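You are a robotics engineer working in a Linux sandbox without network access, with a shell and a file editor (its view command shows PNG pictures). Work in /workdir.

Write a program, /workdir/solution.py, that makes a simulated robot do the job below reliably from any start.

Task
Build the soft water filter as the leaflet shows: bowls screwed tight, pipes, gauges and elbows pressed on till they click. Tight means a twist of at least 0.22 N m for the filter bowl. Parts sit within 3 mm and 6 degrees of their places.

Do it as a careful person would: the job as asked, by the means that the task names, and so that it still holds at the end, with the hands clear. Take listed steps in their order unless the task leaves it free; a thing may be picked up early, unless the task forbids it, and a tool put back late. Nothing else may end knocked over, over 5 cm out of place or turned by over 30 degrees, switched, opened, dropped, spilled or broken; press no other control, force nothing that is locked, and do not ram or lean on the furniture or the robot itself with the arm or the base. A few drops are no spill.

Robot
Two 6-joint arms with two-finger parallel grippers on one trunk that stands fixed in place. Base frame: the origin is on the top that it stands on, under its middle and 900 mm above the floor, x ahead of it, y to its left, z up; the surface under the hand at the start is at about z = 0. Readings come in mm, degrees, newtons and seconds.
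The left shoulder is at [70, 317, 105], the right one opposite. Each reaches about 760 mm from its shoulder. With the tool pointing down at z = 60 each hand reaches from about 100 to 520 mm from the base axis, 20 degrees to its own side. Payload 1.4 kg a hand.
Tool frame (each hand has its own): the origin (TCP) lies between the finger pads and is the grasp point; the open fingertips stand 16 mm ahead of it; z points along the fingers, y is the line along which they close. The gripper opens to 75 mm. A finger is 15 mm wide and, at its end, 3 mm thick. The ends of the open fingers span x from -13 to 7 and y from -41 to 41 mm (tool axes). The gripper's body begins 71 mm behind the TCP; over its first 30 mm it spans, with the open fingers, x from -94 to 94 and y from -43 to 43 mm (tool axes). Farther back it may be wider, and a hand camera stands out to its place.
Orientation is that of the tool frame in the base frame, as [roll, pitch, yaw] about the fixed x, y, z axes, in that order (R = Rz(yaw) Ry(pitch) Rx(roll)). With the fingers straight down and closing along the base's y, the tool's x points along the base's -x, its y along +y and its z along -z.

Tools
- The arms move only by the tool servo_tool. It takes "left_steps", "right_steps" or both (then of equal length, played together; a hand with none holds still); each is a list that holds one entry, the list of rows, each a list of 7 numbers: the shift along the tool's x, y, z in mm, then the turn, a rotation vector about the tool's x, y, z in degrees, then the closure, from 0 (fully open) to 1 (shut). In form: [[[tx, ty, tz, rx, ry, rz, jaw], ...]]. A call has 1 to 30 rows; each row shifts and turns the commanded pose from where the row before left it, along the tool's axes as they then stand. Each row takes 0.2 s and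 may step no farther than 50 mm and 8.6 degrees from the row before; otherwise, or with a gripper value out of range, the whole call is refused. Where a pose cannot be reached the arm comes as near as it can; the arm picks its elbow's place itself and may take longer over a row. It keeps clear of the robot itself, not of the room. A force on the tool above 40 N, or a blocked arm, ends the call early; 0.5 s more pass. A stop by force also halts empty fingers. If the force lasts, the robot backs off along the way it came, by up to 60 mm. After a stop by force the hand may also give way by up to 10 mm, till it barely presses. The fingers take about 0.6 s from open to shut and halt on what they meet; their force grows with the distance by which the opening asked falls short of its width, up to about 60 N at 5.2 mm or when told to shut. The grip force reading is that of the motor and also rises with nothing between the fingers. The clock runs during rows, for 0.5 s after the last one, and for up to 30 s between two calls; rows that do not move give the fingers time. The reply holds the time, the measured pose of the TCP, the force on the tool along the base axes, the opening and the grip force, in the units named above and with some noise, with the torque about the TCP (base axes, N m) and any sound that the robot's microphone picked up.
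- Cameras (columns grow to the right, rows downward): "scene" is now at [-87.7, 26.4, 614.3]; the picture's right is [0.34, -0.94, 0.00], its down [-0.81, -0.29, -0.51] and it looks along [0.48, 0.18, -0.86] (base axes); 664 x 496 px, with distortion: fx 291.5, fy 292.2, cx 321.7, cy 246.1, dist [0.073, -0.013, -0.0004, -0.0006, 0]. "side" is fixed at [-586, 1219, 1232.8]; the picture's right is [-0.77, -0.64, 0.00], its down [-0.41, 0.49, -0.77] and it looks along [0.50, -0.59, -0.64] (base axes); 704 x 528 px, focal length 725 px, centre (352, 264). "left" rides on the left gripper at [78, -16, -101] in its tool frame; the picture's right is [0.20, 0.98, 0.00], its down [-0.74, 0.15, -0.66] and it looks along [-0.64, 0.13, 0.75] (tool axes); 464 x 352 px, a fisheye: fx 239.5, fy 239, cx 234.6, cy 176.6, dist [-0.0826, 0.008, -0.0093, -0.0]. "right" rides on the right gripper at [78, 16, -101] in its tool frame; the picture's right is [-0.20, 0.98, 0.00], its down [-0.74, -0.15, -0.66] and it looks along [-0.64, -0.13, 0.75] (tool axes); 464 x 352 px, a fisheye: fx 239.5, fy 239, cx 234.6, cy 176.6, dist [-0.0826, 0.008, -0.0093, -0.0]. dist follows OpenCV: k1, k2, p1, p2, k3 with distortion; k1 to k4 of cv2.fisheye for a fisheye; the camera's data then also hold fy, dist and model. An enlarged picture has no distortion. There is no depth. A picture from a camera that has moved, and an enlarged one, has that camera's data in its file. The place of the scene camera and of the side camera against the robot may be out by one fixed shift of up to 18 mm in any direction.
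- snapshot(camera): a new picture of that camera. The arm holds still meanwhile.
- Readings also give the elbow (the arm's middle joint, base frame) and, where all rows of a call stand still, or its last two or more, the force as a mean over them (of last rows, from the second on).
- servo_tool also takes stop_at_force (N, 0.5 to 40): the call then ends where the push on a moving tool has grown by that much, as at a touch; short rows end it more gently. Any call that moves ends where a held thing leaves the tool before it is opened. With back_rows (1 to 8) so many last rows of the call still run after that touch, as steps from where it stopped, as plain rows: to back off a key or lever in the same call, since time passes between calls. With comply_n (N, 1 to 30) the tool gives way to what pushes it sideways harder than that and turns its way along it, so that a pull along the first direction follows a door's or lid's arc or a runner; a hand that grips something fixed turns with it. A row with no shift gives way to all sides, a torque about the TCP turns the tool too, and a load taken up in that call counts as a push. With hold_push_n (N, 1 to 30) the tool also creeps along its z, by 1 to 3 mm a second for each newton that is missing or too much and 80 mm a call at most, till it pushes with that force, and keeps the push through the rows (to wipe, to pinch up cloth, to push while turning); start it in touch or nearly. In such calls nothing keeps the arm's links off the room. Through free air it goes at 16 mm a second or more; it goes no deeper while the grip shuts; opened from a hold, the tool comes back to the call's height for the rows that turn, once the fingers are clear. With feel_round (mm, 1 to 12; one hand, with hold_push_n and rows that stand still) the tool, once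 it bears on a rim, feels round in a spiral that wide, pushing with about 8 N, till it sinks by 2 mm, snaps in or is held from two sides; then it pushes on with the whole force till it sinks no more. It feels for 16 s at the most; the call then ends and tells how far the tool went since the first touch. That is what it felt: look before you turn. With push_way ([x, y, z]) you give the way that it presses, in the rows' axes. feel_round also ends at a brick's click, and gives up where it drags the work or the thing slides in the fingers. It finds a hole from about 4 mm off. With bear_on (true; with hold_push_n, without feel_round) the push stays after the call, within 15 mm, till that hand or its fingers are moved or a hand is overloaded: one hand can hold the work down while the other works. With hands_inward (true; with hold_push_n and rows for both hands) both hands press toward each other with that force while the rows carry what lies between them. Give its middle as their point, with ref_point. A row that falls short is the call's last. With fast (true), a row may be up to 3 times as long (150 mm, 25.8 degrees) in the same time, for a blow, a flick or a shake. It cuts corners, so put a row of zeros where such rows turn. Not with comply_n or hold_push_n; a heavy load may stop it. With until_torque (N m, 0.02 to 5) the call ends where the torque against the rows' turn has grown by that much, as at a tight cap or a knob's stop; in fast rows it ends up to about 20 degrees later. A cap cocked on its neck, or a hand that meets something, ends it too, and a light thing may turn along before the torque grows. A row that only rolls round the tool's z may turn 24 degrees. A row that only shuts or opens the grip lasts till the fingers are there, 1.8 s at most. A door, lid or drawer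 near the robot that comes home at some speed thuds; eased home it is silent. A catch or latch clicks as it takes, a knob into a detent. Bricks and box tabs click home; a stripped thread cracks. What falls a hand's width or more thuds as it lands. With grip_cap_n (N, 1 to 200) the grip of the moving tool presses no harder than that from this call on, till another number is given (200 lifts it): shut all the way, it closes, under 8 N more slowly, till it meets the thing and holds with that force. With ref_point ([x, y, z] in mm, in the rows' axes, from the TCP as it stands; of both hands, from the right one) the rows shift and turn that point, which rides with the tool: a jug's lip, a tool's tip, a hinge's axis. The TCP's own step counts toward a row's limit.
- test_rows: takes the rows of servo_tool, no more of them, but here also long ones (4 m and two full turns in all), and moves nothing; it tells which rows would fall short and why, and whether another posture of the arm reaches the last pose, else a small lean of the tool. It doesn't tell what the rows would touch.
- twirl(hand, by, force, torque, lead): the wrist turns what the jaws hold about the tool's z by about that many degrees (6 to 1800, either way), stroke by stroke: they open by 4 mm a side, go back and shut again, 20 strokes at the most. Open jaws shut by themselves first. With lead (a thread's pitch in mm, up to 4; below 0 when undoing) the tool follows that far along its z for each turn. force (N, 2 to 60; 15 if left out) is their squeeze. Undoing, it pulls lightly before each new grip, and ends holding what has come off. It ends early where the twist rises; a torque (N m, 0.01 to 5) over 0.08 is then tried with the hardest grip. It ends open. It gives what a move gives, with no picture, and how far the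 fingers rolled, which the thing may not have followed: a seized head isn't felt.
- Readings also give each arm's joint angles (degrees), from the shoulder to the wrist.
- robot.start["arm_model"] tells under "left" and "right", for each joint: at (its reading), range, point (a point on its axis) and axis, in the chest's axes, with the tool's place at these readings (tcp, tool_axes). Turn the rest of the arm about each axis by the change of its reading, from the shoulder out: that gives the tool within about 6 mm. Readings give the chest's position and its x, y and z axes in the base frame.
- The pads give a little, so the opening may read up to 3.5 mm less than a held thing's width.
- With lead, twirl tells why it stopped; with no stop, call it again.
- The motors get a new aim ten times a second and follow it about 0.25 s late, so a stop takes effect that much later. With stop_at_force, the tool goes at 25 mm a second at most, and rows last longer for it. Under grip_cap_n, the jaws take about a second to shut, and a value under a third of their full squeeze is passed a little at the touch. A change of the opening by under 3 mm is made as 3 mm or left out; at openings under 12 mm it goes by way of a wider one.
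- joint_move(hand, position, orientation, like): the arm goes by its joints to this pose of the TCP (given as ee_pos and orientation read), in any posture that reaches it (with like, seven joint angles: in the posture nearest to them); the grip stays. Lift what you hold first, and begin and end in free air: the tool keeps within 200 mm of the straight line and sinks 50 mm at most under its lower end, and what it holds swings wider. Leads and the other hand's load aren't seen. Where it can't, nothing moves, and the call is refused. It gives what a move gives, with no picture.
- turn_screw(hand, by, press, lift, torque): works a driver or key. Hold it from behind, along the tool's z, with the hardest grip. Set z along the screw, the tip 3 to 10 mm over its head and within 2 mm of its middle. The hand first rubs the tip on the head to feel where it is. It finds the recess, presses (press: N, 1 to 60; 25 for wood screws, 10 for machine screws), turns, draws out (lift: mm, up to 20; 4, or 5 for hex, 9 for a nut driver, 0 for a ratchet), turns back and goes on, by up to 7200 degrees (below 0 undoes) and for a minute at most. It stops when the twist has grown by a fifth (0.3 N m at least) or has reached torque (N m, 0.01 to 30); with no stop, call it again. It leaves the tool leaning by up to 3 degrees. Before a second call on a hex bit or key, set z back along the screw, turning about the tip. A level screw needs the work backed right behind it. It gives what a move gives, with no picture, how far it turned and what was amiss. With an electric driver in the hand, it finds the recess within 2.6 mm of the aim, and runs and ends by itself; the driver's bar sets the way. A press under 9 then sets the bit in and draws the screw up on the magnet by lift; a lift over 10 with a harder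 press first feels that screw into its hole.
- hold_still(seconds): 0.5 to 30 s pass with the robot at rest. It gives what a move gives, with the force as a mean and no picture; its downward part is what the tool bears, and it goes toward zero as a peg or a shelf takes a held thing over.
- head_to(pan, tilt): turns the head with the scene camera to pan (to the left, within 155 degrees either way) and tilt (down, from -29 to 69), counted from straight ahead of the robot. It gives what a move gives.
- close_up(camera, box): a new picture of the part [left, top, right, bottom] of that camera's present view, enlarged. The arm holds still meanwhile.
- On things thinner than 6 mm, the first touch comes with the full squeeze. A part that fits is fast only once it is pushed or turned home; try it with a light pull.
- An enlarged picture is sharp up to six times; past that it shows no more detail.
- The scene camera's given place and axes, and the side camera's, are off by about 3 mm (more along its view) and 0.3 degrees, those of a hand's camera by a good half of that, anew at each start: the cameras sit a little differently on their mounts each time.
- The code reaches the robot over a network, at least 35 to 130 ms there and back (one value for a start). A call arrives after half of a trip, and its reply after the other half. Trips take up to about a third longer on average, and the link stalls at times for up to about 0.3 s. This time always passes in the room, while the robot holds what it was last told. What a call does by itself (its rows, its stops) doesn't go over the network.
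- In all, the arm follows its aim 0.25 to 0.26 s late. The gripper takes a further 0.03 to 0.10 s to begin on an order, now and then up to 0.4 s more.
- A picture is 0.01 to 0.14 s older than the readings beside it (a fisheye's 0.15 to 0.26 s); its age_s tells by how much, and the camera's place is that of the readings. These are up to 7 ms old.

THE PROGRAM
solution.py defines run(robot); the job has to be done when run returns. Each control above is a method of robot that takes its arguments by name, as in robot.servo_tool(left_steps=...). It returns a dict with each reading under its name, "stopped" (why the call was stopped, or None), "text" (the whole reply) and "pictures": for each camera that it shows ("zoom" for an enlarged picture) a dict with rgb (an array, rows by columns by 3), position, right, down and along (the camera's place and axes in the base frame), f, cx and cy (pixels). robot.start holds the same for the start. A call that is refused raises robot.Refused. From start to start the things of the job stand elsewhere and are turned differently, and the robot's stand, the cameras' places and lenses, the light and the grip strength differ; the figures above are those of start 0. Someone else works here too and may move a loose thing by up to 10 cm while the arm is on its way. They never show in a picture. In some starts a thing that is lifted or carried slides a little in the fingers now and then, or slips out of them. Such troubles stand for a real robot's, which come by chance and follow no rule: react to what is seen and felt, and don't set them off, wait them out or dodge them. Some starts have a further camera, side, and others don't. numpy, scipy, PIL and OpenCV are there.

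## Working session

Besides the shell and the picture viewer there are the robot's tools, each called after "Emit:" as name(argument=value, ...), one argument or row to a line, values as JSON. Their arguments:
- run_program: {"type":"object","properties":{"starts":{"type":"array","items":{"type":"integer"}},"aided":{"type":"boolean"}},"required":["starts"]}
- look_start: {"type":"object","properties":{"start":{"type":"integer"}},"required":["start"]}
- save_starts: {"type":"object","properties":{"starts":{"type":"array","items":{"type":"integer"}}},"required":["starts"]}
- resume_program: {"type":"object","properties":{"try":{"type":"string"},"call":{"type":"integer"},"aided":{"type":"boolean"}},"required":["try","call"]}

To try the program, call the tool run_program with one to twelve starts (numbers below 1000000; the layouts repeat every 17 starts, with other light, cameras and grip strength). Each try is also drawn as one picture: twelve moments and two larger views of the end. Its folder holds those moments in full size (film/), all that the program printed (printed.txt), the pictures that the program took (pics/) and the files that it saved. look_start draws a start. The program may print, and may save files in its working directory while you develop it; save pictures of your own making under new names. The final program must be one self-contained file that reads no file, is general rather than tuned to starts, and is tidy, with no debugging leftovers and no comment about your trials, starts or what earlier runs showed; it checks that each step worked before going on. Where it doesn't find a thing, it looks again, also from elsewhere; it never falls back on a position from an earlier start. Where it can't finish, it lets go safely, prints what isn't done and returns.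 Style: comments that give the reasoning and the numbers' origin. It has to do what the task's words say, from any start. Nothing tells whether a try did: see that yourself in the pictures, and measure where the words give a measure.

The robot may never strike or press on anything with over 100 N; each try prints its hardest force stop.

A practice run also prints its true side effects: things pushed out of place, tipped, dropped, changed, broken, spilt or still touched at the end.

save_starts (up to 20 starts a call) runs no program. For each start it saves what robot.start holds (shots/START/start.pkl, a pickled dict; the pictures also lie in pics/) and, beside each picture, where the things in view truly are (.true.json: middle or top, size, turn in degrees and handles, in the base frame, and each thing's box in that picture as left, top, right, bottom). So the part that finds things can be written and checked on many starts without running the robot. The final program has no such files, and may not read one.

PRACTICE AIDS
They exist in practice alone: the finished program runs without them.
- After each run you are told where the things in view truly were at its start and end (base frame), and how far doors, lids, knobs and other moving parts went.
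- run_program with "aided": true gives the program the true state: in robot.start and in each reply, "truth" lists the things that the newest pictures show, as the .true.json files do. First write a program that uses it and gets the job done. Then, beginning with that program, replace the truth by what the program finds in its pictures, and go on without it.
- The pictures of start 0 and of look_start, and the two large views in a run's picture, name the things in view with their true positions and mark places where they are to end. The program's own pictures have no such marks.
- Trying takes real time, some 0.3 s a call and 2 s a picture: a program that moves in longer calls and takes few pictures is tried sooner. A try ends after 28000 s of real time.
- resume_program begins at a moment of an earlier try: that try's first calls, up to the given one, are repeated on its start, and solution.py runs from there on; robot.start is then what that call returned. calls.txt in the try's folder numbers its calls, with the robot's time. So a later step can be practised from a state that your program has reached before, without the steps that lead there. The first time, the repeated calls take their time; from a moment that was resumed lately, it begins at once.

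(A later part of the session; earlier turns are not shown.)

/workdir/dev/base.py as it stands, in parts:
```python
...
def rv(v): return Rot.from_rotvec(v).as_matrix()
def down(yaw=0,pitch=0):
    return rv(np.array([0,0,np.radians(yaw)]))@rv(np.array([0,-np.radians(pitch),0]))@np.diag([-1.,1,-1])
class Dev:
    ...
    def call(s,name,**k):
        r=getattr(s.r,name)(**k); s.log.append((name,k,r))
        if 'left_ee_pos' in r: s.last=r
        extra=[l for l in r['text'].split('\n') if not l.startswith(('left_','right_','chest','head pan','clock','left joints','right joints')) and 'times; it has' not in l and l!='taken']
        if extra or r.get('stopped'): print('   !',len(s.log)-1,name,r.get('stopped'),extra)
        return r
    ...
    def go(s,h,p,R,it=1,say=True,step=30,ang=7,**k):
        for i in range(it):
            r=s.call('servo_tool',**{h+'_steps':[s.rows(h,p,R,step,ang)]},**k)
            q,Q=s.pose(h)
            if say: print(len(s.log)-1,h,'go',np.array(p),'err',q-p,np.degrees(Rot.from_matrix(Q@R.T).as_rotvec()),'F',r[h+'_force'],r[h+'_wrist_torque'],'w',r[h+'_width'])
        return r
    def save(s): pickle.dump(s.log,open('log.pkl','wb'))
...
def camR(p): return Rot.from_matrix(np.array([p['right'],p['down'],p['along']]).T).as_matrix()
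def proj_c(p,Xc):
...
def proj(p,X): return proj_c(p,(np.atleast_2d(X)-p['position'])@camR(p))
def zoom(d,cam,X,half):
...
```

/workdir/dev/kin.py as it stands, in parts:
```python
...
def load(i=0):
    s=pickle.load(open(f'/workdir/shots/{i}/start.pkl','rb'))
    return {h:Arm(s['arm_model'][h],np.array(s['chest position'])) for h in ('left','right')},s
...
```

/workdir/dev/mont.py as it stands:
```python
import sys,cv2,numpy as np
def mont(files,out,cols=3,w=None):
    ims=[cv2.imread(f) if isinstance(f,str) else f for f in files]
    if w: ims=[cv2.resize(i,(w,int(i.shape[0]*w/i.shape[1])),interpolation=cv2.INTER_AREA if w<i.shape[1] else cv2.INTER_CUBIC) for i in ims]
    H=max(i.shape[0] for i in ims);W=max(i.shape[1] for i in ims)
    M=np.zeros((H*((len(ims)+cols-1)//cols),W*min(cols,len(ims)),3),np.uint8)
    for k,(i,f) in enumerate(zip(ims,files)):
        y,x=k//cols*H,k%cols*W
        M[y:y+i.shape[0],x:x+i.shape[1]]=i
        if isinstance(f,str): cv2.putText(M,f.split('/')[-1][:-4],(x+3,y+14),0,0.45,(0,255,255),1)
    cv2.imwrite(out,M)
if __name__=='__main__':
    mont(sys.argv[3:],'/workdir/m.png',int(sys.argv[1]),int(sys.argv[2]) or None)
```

View /workdir/m1.png

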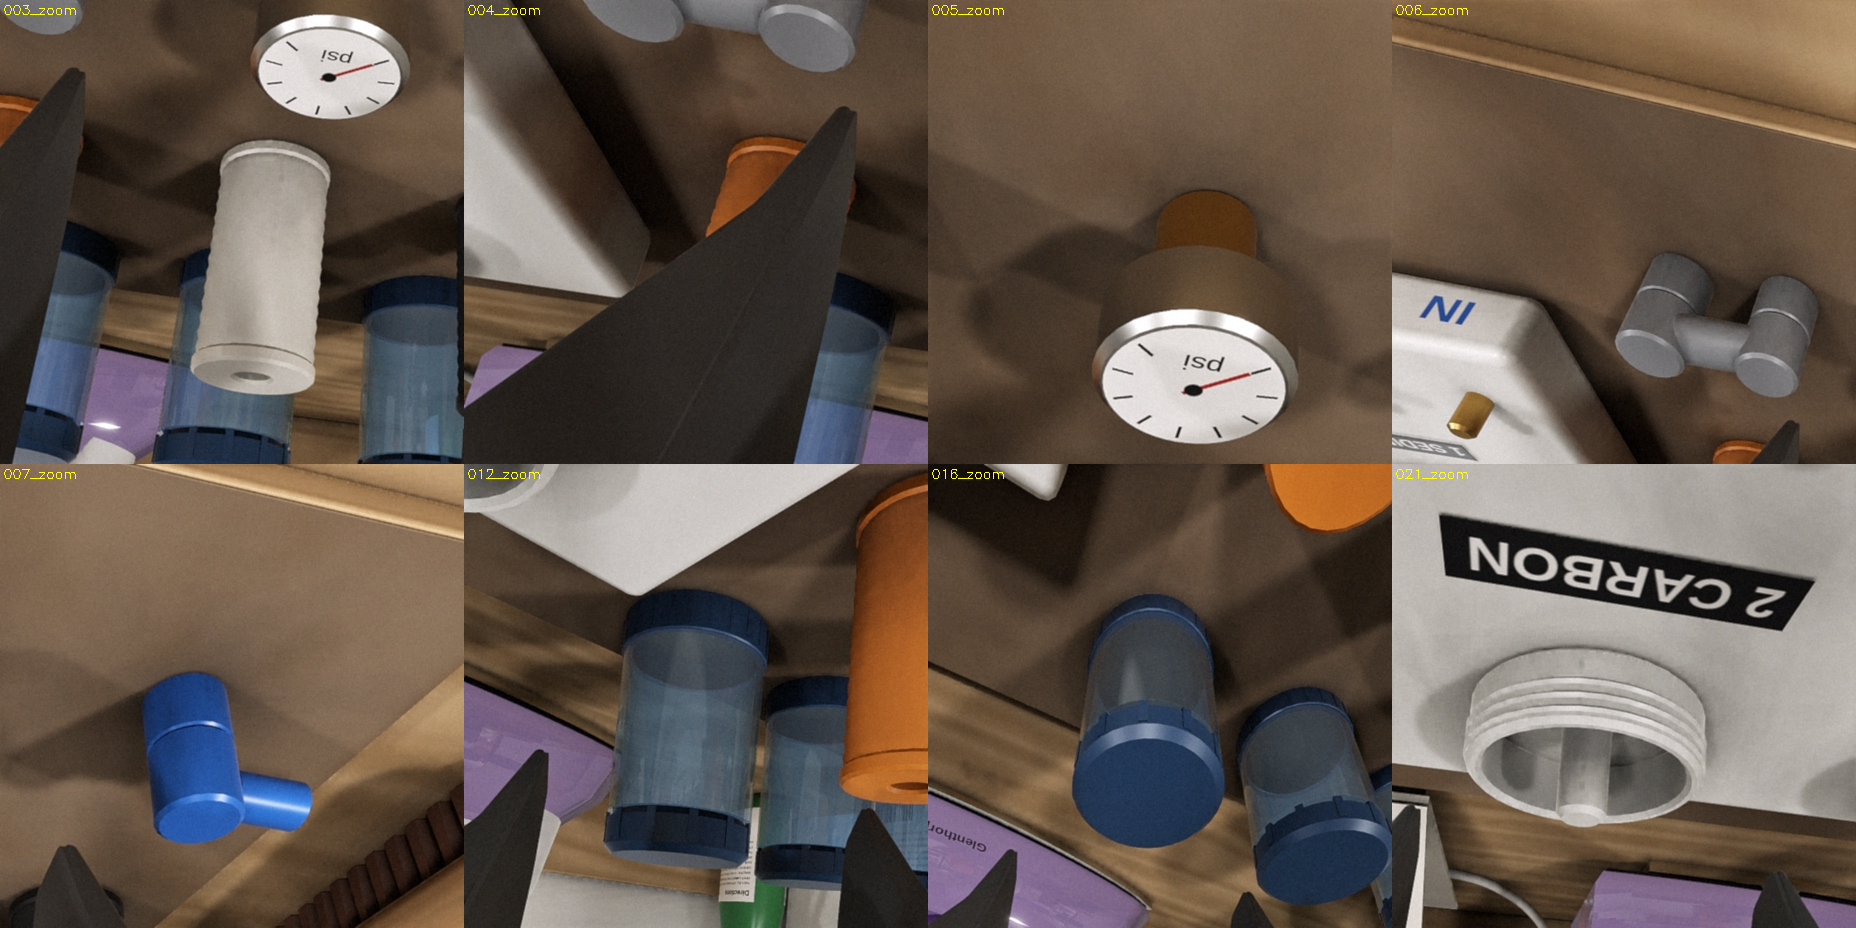

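View /workdir/m.png

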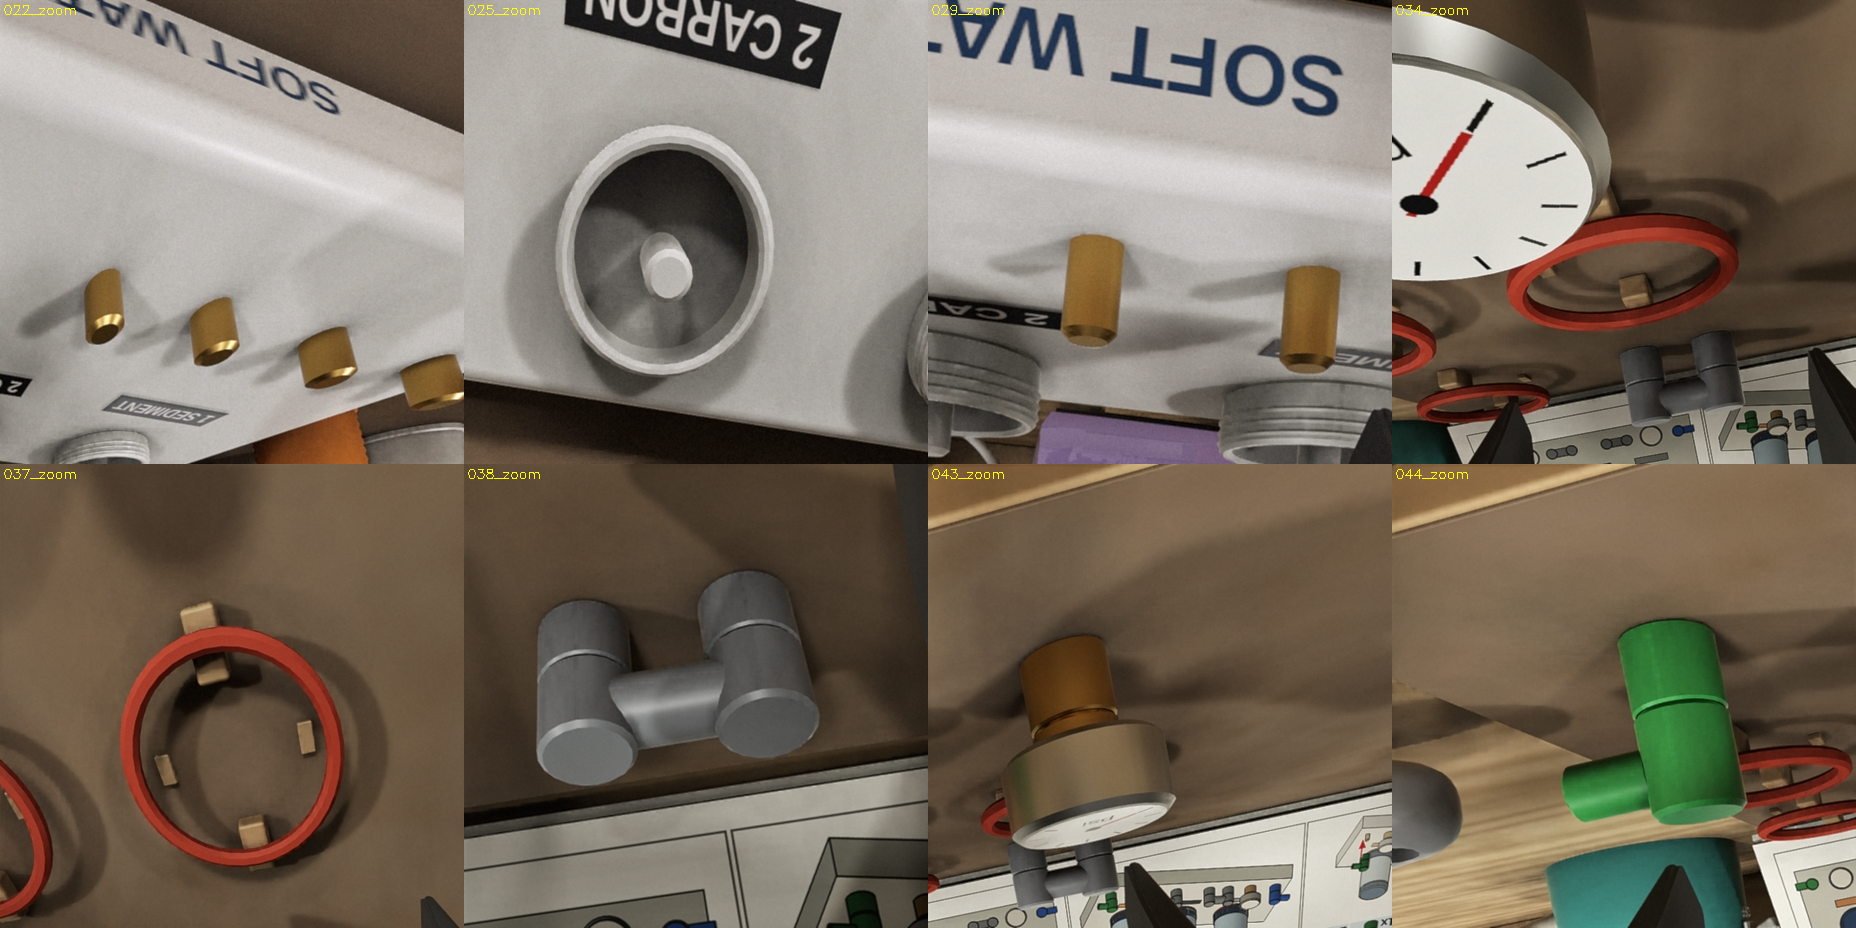

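```bash
cd /workdir/dev; cat > tools.py <<'EOF'
import pickle,sys,numpy as np,cv2,glob
sys.path.insert(0,'/workdir/dev')
from base import *
from mont import mont
def pics(run):
    L=pickle.load(open(glob.glob(f'/workdir/runs/{run:03d}_*/log.pkl')[0],'rb'))
    out=[]
    for i,(n,k,r) in enumerate(L):
        if 'left_ee_pos' in r: last=r
        for c,p in r.get('pictures',{}).items():
            p=dict(p); p['cam']=k.get('camera',c); p['call']=i; p['last']=last; out.append(p)
    return out,L
def ortho(p,x0,x1,y0,y1,z,s=3):
    xs=np.arange(x1,x0,-1/s); ys=np.arange(y1,y0,-1/s)
    X,Y=np.meshgrid(xs,ys,indexing='ij')
    u=(proj(p,np.c_[X.ravel(),Y.ravel(),np.full(X.size,z)])-0.5).astype(np.float32).reshape(*X.shape,2)
    return cv2.remap(p['rgb'][...,::-1].copy(),u[...,0],u[...,1],cv2.INTER_CUBIC)
EOF
python3 -c "
from tools import *
P,L=pics(4)
for i,p in enumerate(P): print(i,p['cam'],p['call'],p['f'],end='; ')
p=P[-4]
im=ortho(p,245,425,0,360,37,4)
for x in range(250,425,10): cv2.line(im,(0,(425-x)*4),(12,(425-x)*4),(0,255,0)); cv2.putText(im,str(x),(14,(425-x)*4+4),0,0.4,(0,255,0))
for y in range(0,360,20): cv2.line(im,((360-y)*4,0),((360-y)*4,12),(0,255,0)); cv2.putText(im,str(y),((360-y)*4-10,24),0,0.4,(0,255,0))
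cv2.imwrite('../m.png',im)
"
```

```text
0 scene 0 244.7; 1 right 0 239.5; 2 left 0 239.5; 3 side 0 682.2; 4 left 3 777.3; 5 left 4 840.0; 6 left 5 1002.9; 7 left 6 558.6; 8 left 7 817.7; 9 left 11 580.9; 10 left 15 418.8; 11 left 19 650.0; 12 left 20 238.8; 13 left 23 560.2; 14 left 26 901.9; 15 right 30 538.3; 16 right 33 500.2; 17 right 34 1042.3; 18 right 38 668.0; 19 right 39 781.2; 20 scene 41 966.7; 21 scene 42 1508.3; 22 scene 43 1646.3; 23 scene 44 1484.6; 
```

View /workdir/m.png

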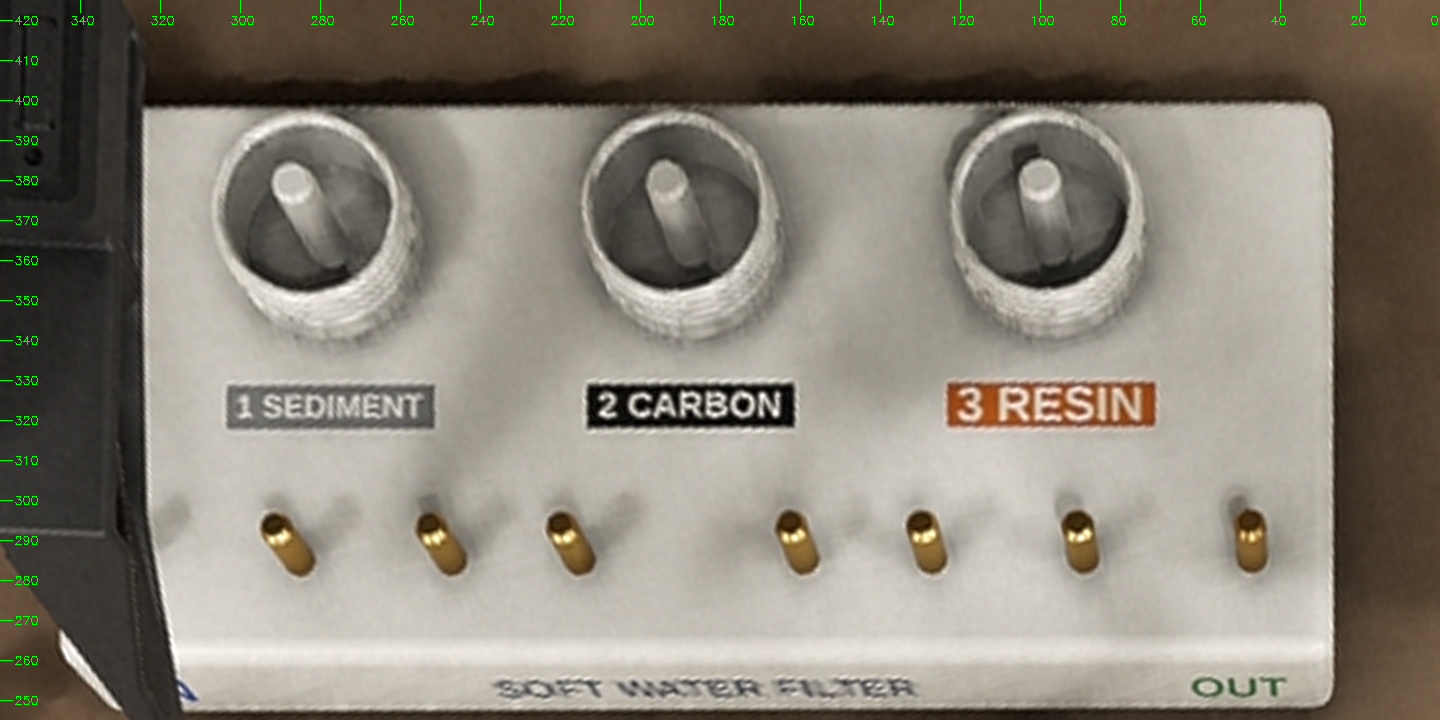

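```bash
cd /workdir/dev; cat > ba.py <<'EOF'
from tools import *
from scipy.optimize import least_squares
from scipy.ndimage import gaussian_filter1d
G0=dict(top=37.,nu=-45.,n1=28.5,n2=60.5,n3=98.,n4=140.,nr=4.,nh=13.,nc=1.3,lu=-6.,lw=26.,lh=5.7,sp=90.,ku=32.,kri=20.,kh=15.,fil=4.,sr=3.8)
def model(g,cam):
    "points, outward 3D normal hints, polarity (+1: brighter outside), group"
    X=[];N=[];T=[];S=[];K=[]
    def add(x,t,n,s,k):
        x=np.atleast_2d(x); X.append(x);T.append(np.broadcast_to(t,x.shape));N.append(np.broadcast_to(n,x.shape));S.append(np.full(len(x),s));K.append(np.full(len(x),k))
    ex,ey,ez=np.eye(3); z=g['top']
    for v in(-g['sp'],0,g['sp']):
        for s in(-1,1):
            add([[g['lu']+s*g['lh'],v+a,z] for a in np.linspace(-23,23,12)],ey,s*ex,1,0)
            add([[g['lu']+a,v+s*g['lw'],z] for a in np.linspace(-4,4,4)],ex,s*ey,1,0)
        a=np.linspace(0,2*np.pi,24,endpoint=False); n=np.c_[np.cos(a),np.sin(a),0*a]
        add([g['ku'],v,z+g['kh']]+g['kri']*n,np.cross(ez,n),n,1,3)
        add([g['ku'],v,61]+g['sr']*n[::2],np.cross(ez,n[::2]),n[::2],0,4)
    for v in [s*g[k] for s in(-1,1) for k in('n1','n2','n3','n4')]:
        c=np.array([g['nu'],v,z]); d=cam-c; a0=np.arctan2(d[1],d[0]); h=np.arccos(min(1,g['nr']/np.hypot(*d[:2])))
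        for s in(-1,1):
            n=np.array([np.cos(a0+s*h),np.sin(a0+s*h),0])
            add([c+g['nr']*n+ez*t*(g['nh']-g['nc']) for t in(.15,.4,.6,.85)],ez,n,1,1)
        a=a0+np.linspace(-1,1,5); n=np.c_[np.cos(a),np.sin(a),0*a]
        add(c+g['nr']*n,np.cross(ez,n),n,1,1)
        el=np.arctan2(d[2],np.hypot(*d[:2])); a=a0+np.pi+np.linspace(-.6,.6,3); n=np.c_[np.cos(a),np.sin(a),0*a]
        add(c+(g['nr']-g['nc'])*n+ez*g['nh'] if el<np.pi/4 else c+g['nr']*n+ez*(g['nh']-g['nc']),np.cross(ez,n),n,1,1)
    f=g['fil']
    for o,t,half,ln,m in((ex,ey,70,150,30),(-ex,ey,70,150,30),(ey,ex,160,60,14),(-ey,ex,160,60,14)):
        c=o*(half-f)+ez*(z-f); d=c-cam; d=d-t*(d@t); n=np.cross(t,d); n/=np.linalg.norm(n); n*=np.sign(n@o)
        add([c+f*n+t*a for a in np.linspace(-ln,ln,m)],t,n,-1 if n[2]>0.1 else 0,2)
    return [np.concatenate(v) for v in(X,T,N,S,K)]
def prj(p,R,t,X): return proj_c(p,(X-t)@R)
def measure(p,R,t,g,k,prof=False):
    X,T,N,S,K=model(g,t)
    u=prj(p,R,t,X); tt=prj(p,R,t,X+.1*T)-u; nn=prj(p,R,t,X+.1*N)-u
    n=np.c_[-tt[:,1],tt[:,0]]; n/=np.linalg.norm(n,axis=1)[:,None]+1e-12; n*=np.sign((n*nn).sum(1))[:,None]
    s=np.arange(-k-1,k+1.01,.5); q=(u[:,None]+s[None,:,None]*n[:,None]-.5).astype(np.float32)
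    im=cv2.GaussianBlur(p['rgb'][...,2].astype(np.float32),(0,0),.7)
    v=cv2.remap(im,q[...,0],q[...,1],cv2.INTER_CUBIC,borderValue=np.nan)
    d=np.nan_to_num((v[:,2:]-v[:,:-2])*S[:,None]); s=s[1:-1]
    H,W=im.shape; ok=(((X-t)@R)[:,2]>20)&(u[:,0]>4)&(u[:,0]<W-4)&(u[:,1]>4)&(u[:,1]<H-4)&(S!=0)
    if prof: return u,n,ok,S
    i=d[:,1:-1].argmax(1)+1; r=np.arange(len(i)); a,b,c=d[r,i-1],d[r,i],d[r,i+1]
    off=s[i]+.5*np.clip(.5*(a-c)/(a-2*b+c-1e-9),-1,1)
    ok&=(b>8)&(b>=a)&(b>=c)
    return u+off[:,None]*n,n,ok,K
def coarse(p,R,t,g):
    im=cv2.GaussianBlur(p['rgb'][...,2].astype(np.float32),(0,0),p['f']/150)
    gx,gy=cv2.Sobel(im,-1,1,0),cv2.Sobel(im,-1,0,1); m=np.hypot(gx,gy); gx/=m+15;gy/=m+15
    u,n,ok,S=measure(p,R,t,g,1,True); X=model(g,t)[0]; best=(-1e9,)
    X=X[S!=0];n=(n*S[:,None])[S!=0]; H,W=im.shape
    for a in np.arange(-8,8,.5):
      for b in np.arange(-8,8,.5):
        for c in(-2,0,2):
          Q=R@rv(np.radians([a,b,c])); u=prj(p,Q,t,X).astype(int); o=(u[:,0]>=0)&(u[:,0]<W)&(u[:,1]>=0)&(u[:,1]<H)
          sc=(gx[u[o,1],u[o,0]]*n[o,0]+gy[u[o,1],u[o,0]]*n[o,1]).sum()
          if sc>best[0]: best=(sc,Q)
    return best[1]
def fit(p,R,t,g,ks):
    for k in ks:
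        m,n,ok,K=measure(p,R,t,g,k)
        def res(x):
            tt=t+x[3:]; return np.r_[((prj(p,R@rv(x[:3]/100),tt,model(g,tt)[0])-m)*n).sum(1)[ok],x[3:]*.05]
        r=least_squares(res,np.zeros(6),loss='cauchy',f_scale=max(.4,k/5),max_nfev=8); R=R@rv(r.x[:3]/100); t=t+r.x[3:]
    return R,t,(np.abs(r.fun)<.7).sum(),np.median(np.abs(r.fun))
def draw(p,R,t,g):
    im=cv2.resize(p['rgb'][...,::-1],None,fx=2,fy=2,interpolation=cv2.INTER_CUBIC); X,T,N,S,K=model(g,t)
    for u in prj(p,R,t,X[S!=0]): cv2.circle(im,(int(u[0]*2),int(u[1]*2)),1,(0,255,0),-1)
    return im
if __name__=='__main__':
    B=np.array([335,180,0.]); P3,_=pics(3);P4,_=pics(4)
    V=[p for p in P3[4:] if p['cam']=='left']+[P4[i] for i in(11,13,20)]
    g=dict(G0); poses=[]
    for p in V:
        R,t=camR(p),p['position']-B; R=coarse(p,R,t,g); s=p['f']/240
        R,t,n,e=fit(p,R,t,g,[6*s,4*s,3*s,2*s,2*s,1.5*s]); poses.append((R,t)); print(p['call'],n,round(e,2),t+B-p['position'],np.degrees(Rot.from_matrix(R@camR(p).T).as_rotvec()))
    pickle.dump((V,poses),open('ba.pkl','wb'))
    mont([draw(p,*q,g) for p,q in list(zip(V,poses))[::3]],'../m.png',3,600)
EOF
time python3 ba.py
```

```text
8 260 0.25 [-1.   3.5 -5.2] [ 2.4 -0.6 -1.7]
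9 270 0.2 [ 0.1  2.3 -4.7] [ 2.5 -0.3 -1.6]
42 269 0.33 [ 4.4  0.9 -0.6] [ 2.2  1.  -2. ]
43 178 0.49 [ 6.1  0.1 -0.8] [ 2.4  1.6 -1.8]
46 235 0.42 [4.1 0.1 1.2] [ 1.7  1.5 -2.1]
47 116 0.47 [ 6.3 -1.4  1.4] [ 2.   2.2 -1.7]
50 249 0.39 [ 3.2  3.6 -1.6] [ 2.2  0.6 -1.8]
51 191 0.36 [ 2.3  3.6 -1.9] [ 2.1  0.4 -1.8]
54 295 0.37 [-0.6  3.7 -3.7] [ 2.7  0.1 -1.4]
55 175 0.52 [ 0.2  3.6 -3.5] [ 2.6  0.3 -1.4]
58 210 0.39 [5.4 3.4 1. ] [ 2.3  0.6 -1.5]
59 176 0.49 [7.6 3.6 1.2] [ 2.2  1.3 -1.7]
62 188 0.4 [ 0.6 -0.5 -6. ] [ 2.5  1.7 -2. ]
63 169 0.44 [ 2.1 -0.8 -7.3] [ 2.7  1.9 -1.8]
19 38 0.27 [1.  3.2 0. ] [ 2.9  2.3 -0.7]
23 33 0.51 [ 2.5 -5.5 -5.7] [ 4.6  0.4 -0.8]
41 221 0.52 [  4.9 -12.5  -2. ] [ 0.5 -0.1  0.1]
real	0m23.364s
user	0m23.233s
sys	0m0.236s
```

View /workdir/m.png

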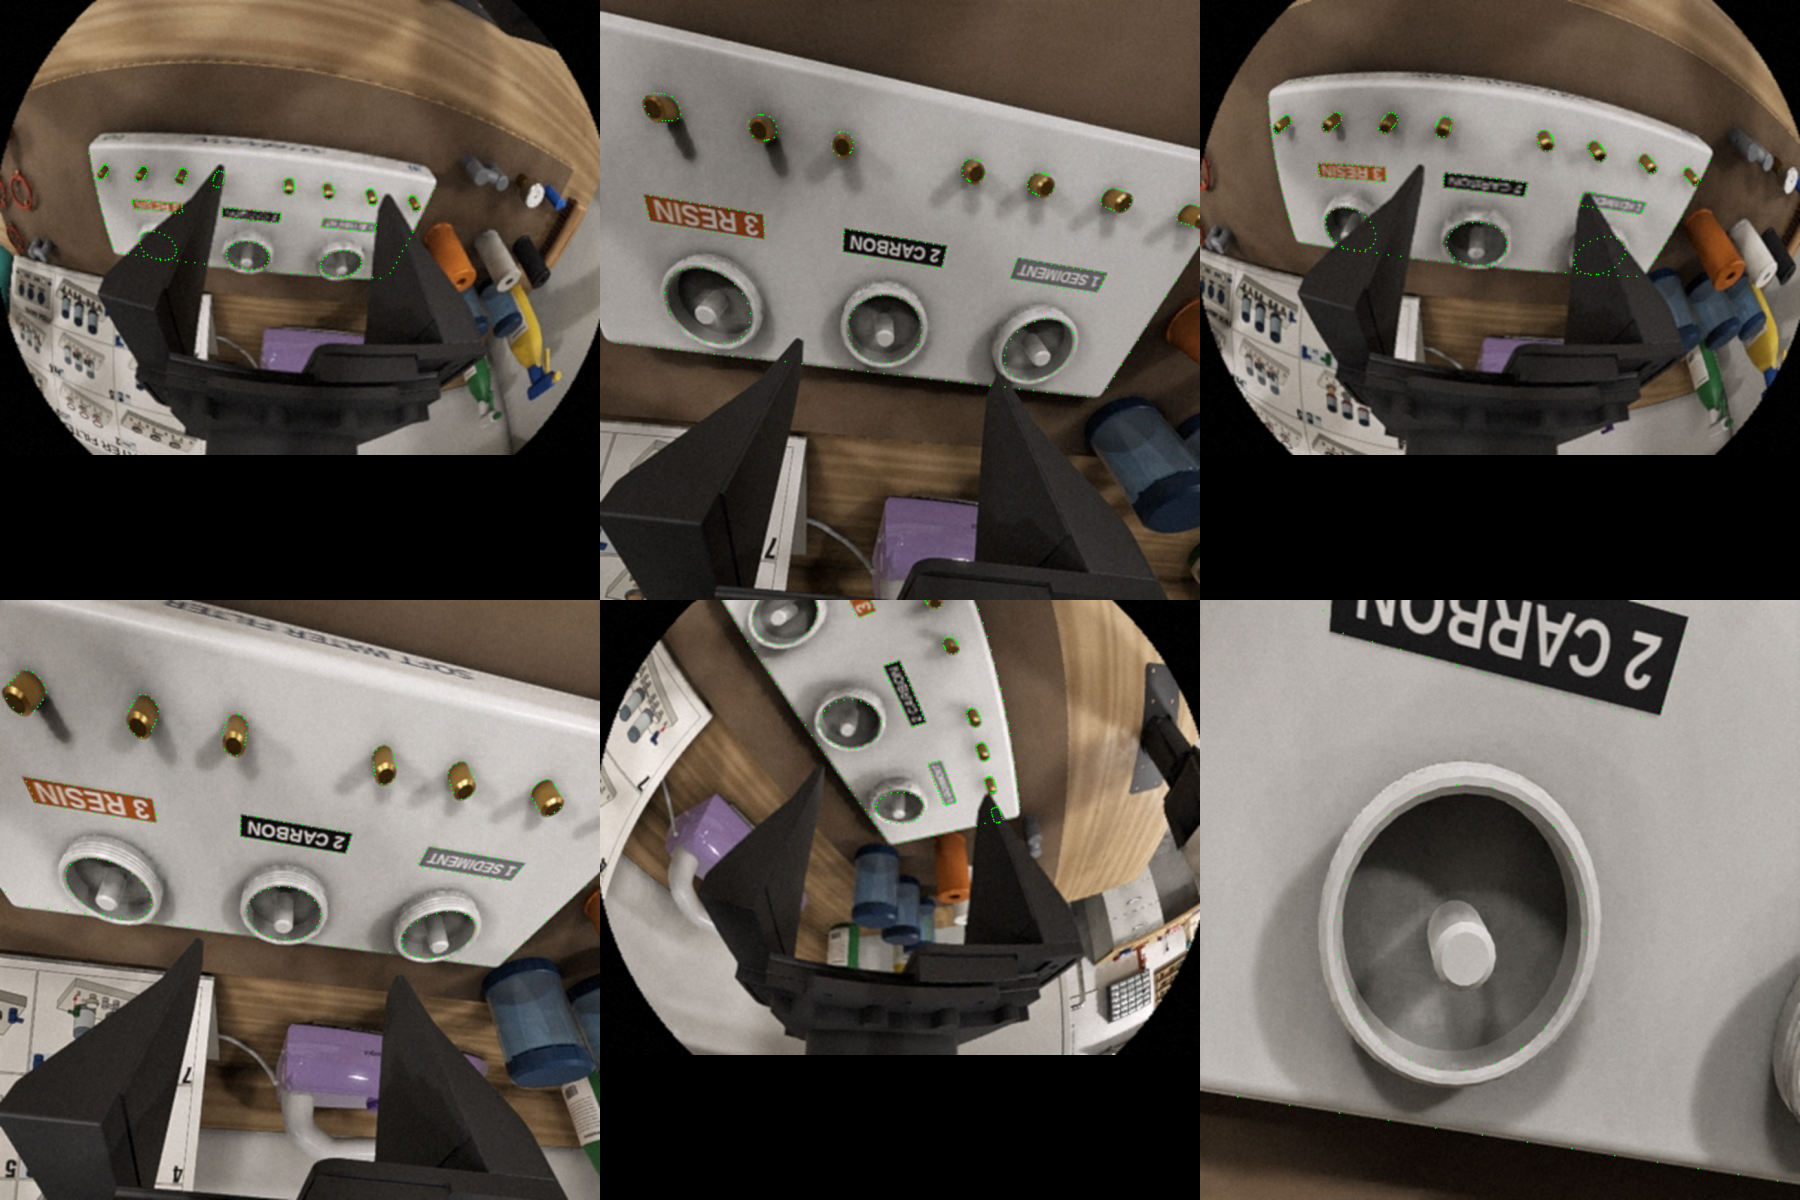

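```bash
cd /workdir/dev; cat > ba2.py <<'EOF'
from ba import *
V,poses=pickle.load(open('ba.pkl','rb')); g=dict(G0)
keys=[k for k in g if k not in('top','sr','sp')]
pair={}
for it in range(4):
    M=[measure(p,R,t,g,max(2,p['f']/240*(2 if it<2 else 1.2))) for p,(R,t) in zip(V,poses)]
    nk=len(keys)+2
    def resv(i,gx,x):
        gg=dict(g); gg.update({k:g[k]+d for k,d in zip(keys,gx)}); R,t=poses[i]; m,n,ok,K=M[i]; tt=t+x[3:]
        return ((prj(V[i],R@rv(x[:3]/100),tt,model(gg,tt)[0])+gx[-2:]-m)*n).sum(1)[ok]
    x=np.zeros(nk+6*len(V))
    for gn in range(3):
        J=[];r=[]
        for i in range(len(V)):
            xi=x[nk+6*i:nk+6*i+6]; r0=resv(i,x[:nk],xi); Ji=np.zeros((len(r0),len(x)))
            for j in range(nk): e=np.zeros(nk);e[j]=.01; Ji[:,j]=(resv(i,x[:nk]+e,xi)-r0)/.01
            for j in range(6): e=np.zeros(6);e[j]=.01; Ji[:,nk+6*i+j]=(resv(i,x[:nk],xi+e)-r0)/.01
            w=1/np.sqrt(1+(r0/(.6 if it<2 else .3))**2); J.append(Ji*w[:,None]); r.append(r0*w)
        J=np.vstack(J);r=np.concatenate(r); x-=np.linalg.solve(J.T@J+1e-3*np.eye(len(x)),J.T@r)
    g.update({k:g[k]+d for k,d in zip(keys,x)}); poses=[(R@rv(x[nk+6*i:][:3]/100),t+x[nk+6*i+3:][:3]) for i,(R,t) in enumerate(poses)]
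    print({k:round(float(v),2) for k,v in g.items()},np.round(x[nk-2:nk],2).tolist(),np.median(np.abs(r)))
B=np.array([335,180,0.])
for p,(R,t) in zip(V,poses): print(p['call'],t+B-p['position'],np.degrees(Rot.from_matrix(R@camR(p).T).as_rotvec()),p['last']['left_joint angles'])
pickle.dump((V,poses,g),open('ba2.pkl','wb'))
EOF
time python3 ba2.py
```

```text
{'top': 37.0, 'nu': -45.76, 'n1': 27.96, 'n2': 59.95, 'n3': 97.92, 'n4': 139.94, 'nr': 3.83, 'nh': 13.45, 'nc': 1.34, 'lu': -7.62, 'lw': 25.85, 'lh': 5.43, 'sp': 90.0, 'ku': 31.79, 'kri': 20.37, 'kh': 13.05, 'fil': 5.17, 'sr': 3.8} [0.57, 0.84] 0.15835844806399338
{'top': 37.0, 'nu': -45.77, 'n1': 27.95, 'n2': 59.93, 'n3': 97.9, 'n4': 139.91, 'nr': 3.82, 'nh': 13.4, 'nc': 1.3, 'lu': -7.68, 'lw': 25.84, 'lh': 5.42, 'sp': 90.0, 'ku': 31.89, 'kri': 20.35, 'kh': 12.82, 'fil': 5.3, 'sr': 3.8} [0.61, 0.99] 0.1503890638896201
{'top': 37.0, 'nu': -45.74, 'n1': 27.94, 'n2': 59.93, 'n3': 97.9, 'n4': 139.91, 'nr': 3.81, 'nh': 13.66, 'nc': 1.59, 'lu': -7.66, 'lw': 25.85, 'lh': 5.41, 'sp': 90.0, 'ku': 31.95, 'kri': 20.33, 'kh': 12.74, 'fil': 5.34, 'sr': 3.8} [0.66, 1.06] 0.13848938214438672
{'top': 37.0, 'nu': -45.76, 'n1': 27.95, 'n2': 59.93, 'n3': 97.91, 'n4': 139.92, 'nr': 3.81, 'nh': 13.9, 'nc': 1.86, 'lu': -7.67, 'lw': 25.85, 'lh': 5.4, 'sp': 90.0, 'ku': 31.94, 'kri': 20.33, 'kh': 12.74, 'fil': 5.36, 'sr': 3.8} [0.67, 1.04] 0.1400391362783413
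8 [ 2.   3.5 -3.3] [ 2.5  0.1 -1.6] [25.2, -7.2, 0.0, 105.6, 81.7, 90.3, 25.3]
9 [ 2.6  3.7 -2.7] [ 2.4  0.4 -1.7] [25.2, -7.2, 0.0, 105.6, 81.7, 90.3, 25.3]
42 [ 2.4  0.9 -1.6] [ 2.4  0.4 -1.9] [19.7, 18.9, 0.0, 81.4, 80.1, 89.9, 19.5]
43 [ 2.8  1.2 -1.3] [ 2.3  0.8 -1.9] [19.7, 18.9, 0.0, 81.4, 80.1, 89.9, 19.5]
46 [ 3.3 -0.   0.4] [ 1.9  1.3 -1.9] [5.2, 14.0, 0.0, 94.5, 71.5, 90.0, 5.2]
47 [3.6 0.2 0.4] [ 1.7  1.5 -2. ] [5.2, 14.0, 0.0, 94.5, 71.5, 90.0, 5.2]
50 [ 2.9  3.6 -2.2] [ 2.4  0.5 -1.7] [22.8, 8.0, 0.0, 101.8, 70.2, 89.8, 23.0]
51 [ 3.   3.1 -2.1] [ 2.4  0.7 -1.7] [22.8, 8.0, 0.0, 101.8, 70.2, 89.8, 23.0]
54 [ 0.9  3.6 -3.3] [ 2.9  0.6 -1.2] [25.4, -3.2, 0.0, 106.3, 58.5, 98.5, 23.9]
55 [ 1.   3.4 -3.4] [ 2.8  0.8 -1.3] [25.4, -3.2, 0.0, 106.3, 58.5, 98.5, 23.9]
58 [3.4 2.4 0.2] [ 2.4  0.1 -1.2] [25.7, 5.5, 0.0, 94.4, 72.0, 84.7, -33.8]
59 [4.2 2.4 0.7] [ 2.4  0.5 -1.3] [25.7, 5.5, 0.0, 94.4, 72.0, 84.7, -33.8]
62 [-2.   0.5 -6.2] [ 2.6  1.2 -2. ] [21.3, 5.7, 0.0, 94.2, 78.9, 100.0, 81.1]
63 [-1.2  0.5 -6.3] [ 2.5  1.4 -2. ] [21.3, 5.7, 0.0, 94.2, 78.9, 100.0, 81.1]
19 [ 1.7  4.7 -5.5] [ 3.1  0.8 -0.5] [27.1, -9.1, 0.0, 128.5, 24.2, 107.1, 21.3]
23 [ 0.9  0.1 -1.7] [ 2.2  0.4 -1.7] [16.5, 34.4, 0.0, 67.8, 77.8, 90.2, 16.6]
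41 [ 5.3 -8.4 -1.5] [ 0.1  0.1 -0.1] [0.1, -20.0, 0.0, 115.9, 83.5, 90.3, 0.7]
real	0m12.181s
user	0m13.477s
sys	0m0.088s
```

```bash
cd /workdir/dev; cat > ba3.py <<'EOF'
from ba import *
V,poses,g=pickle.load(open('ba2.pkl','rb')); V=V[:14]; poses=poses[:14:2]
g.update(nh=14,nc=1.5)
keys=[k for k in g if k not in('top','sr','sp')]
for it in range(3):
    M=[measure(p,*poses[i//2],g,max(2.5,p['f']/240*2)) for i,p in enumerate(V)]
    nk=len(keys)+8
    def resv(i,gx,x):
        gg=dict(g); gg.update({k:g[k]+d for k,d in zip(keys,gx)}); R,t=poses[i//2]; m,n,ok,K=M[i]; tt=t+x[3:]
        c=gx[-8:].reshape(2,4)[i%2]; c0=np.array([V[i]['cx'],V[i]['cy']])
        return (((prj(V[i],R@rv(x[:3]/100),tt,model(gg,tt)[0])-c0)*(1+c[2:]/100)+c0+c[:2]-m)*n).sum(1)[ok]
    x=np.zeros(nk+6*len(poses))
    for gn in range(5):
        J=[];r=[]
        for i in range(len(V)):
            o=nk+6*(i//2); xi=x[o:o+6]; r0=resv(i,x[:nk],xi); Ji=np.zeros((len(r0),len(x)))
            for j in range(nk): e=np.zeros(nk);e[j]=.01; Ji[:,j]=(resv(i,x[:nk]+e,xi)-r0)/.01
            for j in range(6): e=np.zeros(6);e[j]=.01; Ji[:,o+j]=(resv(i,x[:nk],xi+e)-r0)/.01
            w=1/np.sqrt(1+(r0/(1 if gn<2 else .3))**2); J.append(Ji*w[:,None]); r.append(r0*w)
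        J=np.vstack(J);r=np.concatenate(r); x-=np.linalg.solve(J.T@J+1e-3*np.eye(len(x)),J.T@r)
    g.update({k:g[k]+d for k,d in zip(keys,x)}); poses=[(R@rv(x[nk+6*i:][:3]/100),t+x[nk+6*i+3:][:3]) for i,(R,t) in enumerate(poses)]
    print({k:round(float(v),2) for k,v in g.items()},np.round(x[nk-8:nk],2).tolist(),np.median(np.abs(r)))
print(np.round(np.sqrt(np.diag(np.linalg.inv(J.T@J)))[:nk]*.25,2).tolist())
EOF
time python3 ba3.py
```

```text
{'top': 37.0, 'nu': -45.79, 'n1': 27.96, 'n2': 59.92, 'n3': 97.93, 'n4': 139.9, 'nr': 3.79, 'nh': 13.41, 'nc': 1.43, 'lu': -7.71, 'lw': 25.86, 'lh': 5.39, 'sp': 90.0, 'ku': 31.91, 'kri': 20.32, 'kh': 12.87, 'fil': 5.3, 'sr': 3.8} [0.41, 0.2, -0.12, -0.49, 0.82, 0.65, -0.22, -0.49] 0.14476157148329566
{'top': 37.0, 'nu': -45.8, 'n1': 27.95, 'n2': 59.92, 'n3': 97.91, 'n4': 139.94, 'nr': 3.81, 'nh': 14.22, 'nc': 2.11, 'lu': -7.71, 'lw': 25.85, 'lh': 5.39, 'sp': 90.0, 'ku': 31.92, 'kri': 20.34, 'kh': 12.88, 'fil': 5.25, 'sr': 3.8} [0.38, 0.05, -0.17, -0.58, 0.77, 0.49, -0.27, -0.58] 0.14547705548208356
{'top': 37.0, 'nu': -45.78, 'n1': 27.94, 'n2': 59.92, 'n3': 97.9, 'n4': 139.95, 'nr': 3.81, 'nh': 14.54, 'nc': 2.42, 'lu': -7.69, 'lw': 25.85, 'lh': 5.4, 'sp': 90.0, 'ku': 31.93, 'kri': 20.34, 'kh': 12.88, 'fil': 5.24, 'sr': 3.8} [0.37, 0.03, -0.16, -0.57, 0.76, 0.47, -0.26, -0.56] 0.1457966654928237
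[0.04, 0.02, 0.02, 0.03, 0.04, 0.01, 1.03, 1.03, 0.03, 0.01, 0.01, 0.04, 0.01, 0.05, 0.07, 0.05, 0.14, 0.05, 0.08, 0.07, 0.15, 0.06, 0.08]
real	0m16.006s
user	0m17.606s
sys	0m0.076s
```

```bash
cd /workdir
python3 dev/mont.py 4 480 shots/{1,2,4,7,8,9,10,11,12,13,15,16}/pics/000_scene.png
```

```text
(no output)
```

View /workdir/m.png

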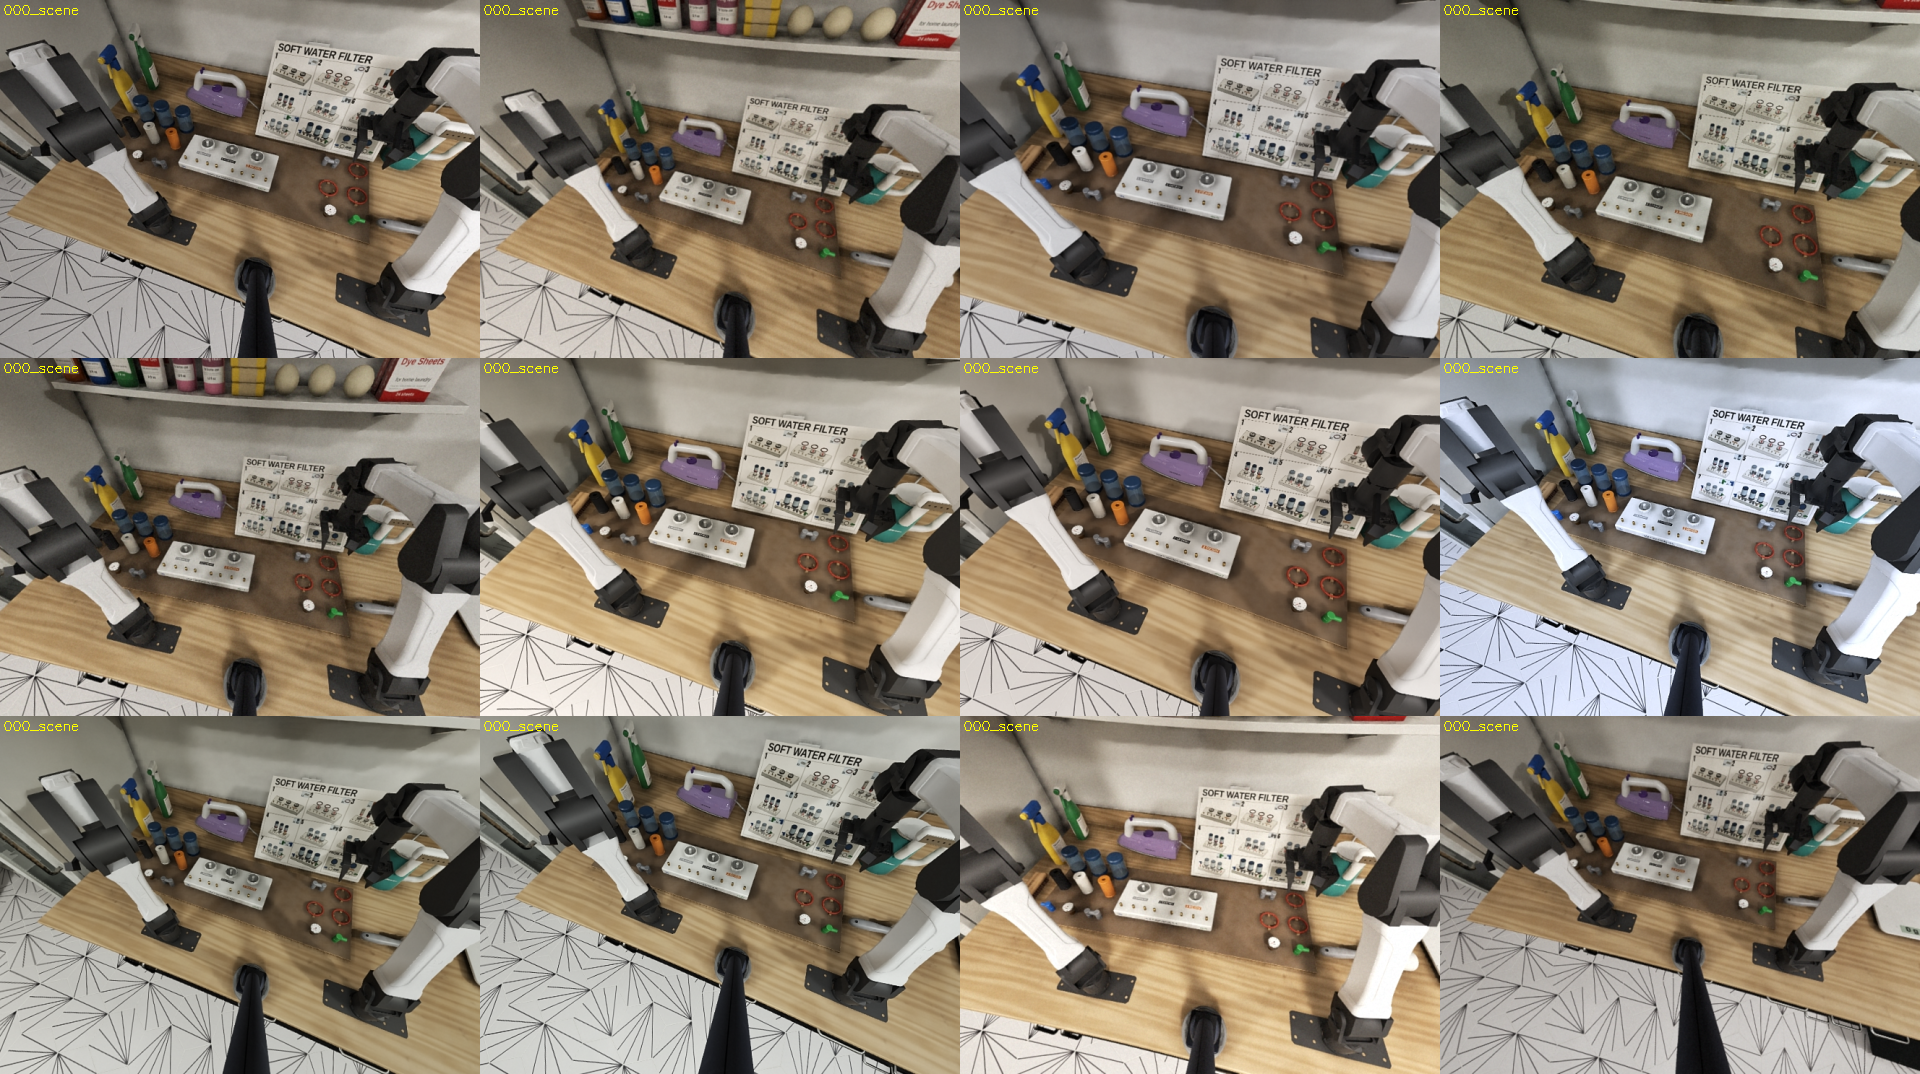

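```bash
cd /workdir/dev; cat > e3.py <<'EOF'
def run(robot):
    import random
    d=Dev(robot); d.scene=robot.start['pictures']['scene']
    B=[t for t in robot.start['truth'] if t['name']=='filter block'][0]; c=np.array(B['centre']); c[2]=0
    rg=np.random.default_rng(1)
    d.go('right',[300,-200,150],down(20,15),say=False)
    d.go('left',[200,450,190],down(30,15),say=False)
    d.go('left',[260,300,190],down(0,20),say=False)
    zoom(d,'scene',[345,480,40],190); zoom(d,'scene',[345,-190,20],190)
    def rnd(h,n):
        for i in range(n):
            p=c+[rg.uniform(-60,40),rg.uniform(-130,120) if h=='left' else rg.uniform(-160,-40),0]
            base=np.array([60,300 if h=='left' else -300]); az=np.degrees(np.arctan2(*(p[:2]-base)[::-1]))
            pitch=rg.uniform(0,35) if h=='left' else rg.uniform(22,40); p[2]=rg.uniform(95,115+3*pitch if h=='left' else 150)
            yaw=az+rg.uniform(-60,60)*(1 if h=='left' else .5)
            if p[1]-c[1]>60: yaw=max(yaw,-15)
            d.go(h,p,down(yaw,pitch),say=False); d.call('snapshot',camera=h)
            if i%4==3:
                for s in (1,-1):
                    d.call('servo_tool',**{h+'_steps':[[[s*8,s*8,-8,s*3,s*3,s*3,0],[-s*8,-s*8,8,-s*3,-s*3,-s*3,0]]]}); d.call('snapshot',camera=h)
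    rnd('left',16)
    d.go('left',[200,420,190],down(20,20),say=False)
    d.go('right',[280,-50,150],down(40,25),say=False)
    rnd('right',12)
    d.go('right',[280,-50,150],down(40,25),say=False)
    for yaw in (0,-90):
        d.go('right',[230,-60,130],down(yaw,0),say=False,it=2)
        zoom(d,'scene',[230,-60,200],140)
        if yaw==0:
            d.go('left',[230,250,200],down(-60,50),say=False)
            d.go('left',[230,150,200],down(-90,55),say=False)
        zoom(d,'left',[230,-60,200],150)
    d.save()
EOF
cat base.py e3.py > ../solution.py
```

```text
(no output)
```

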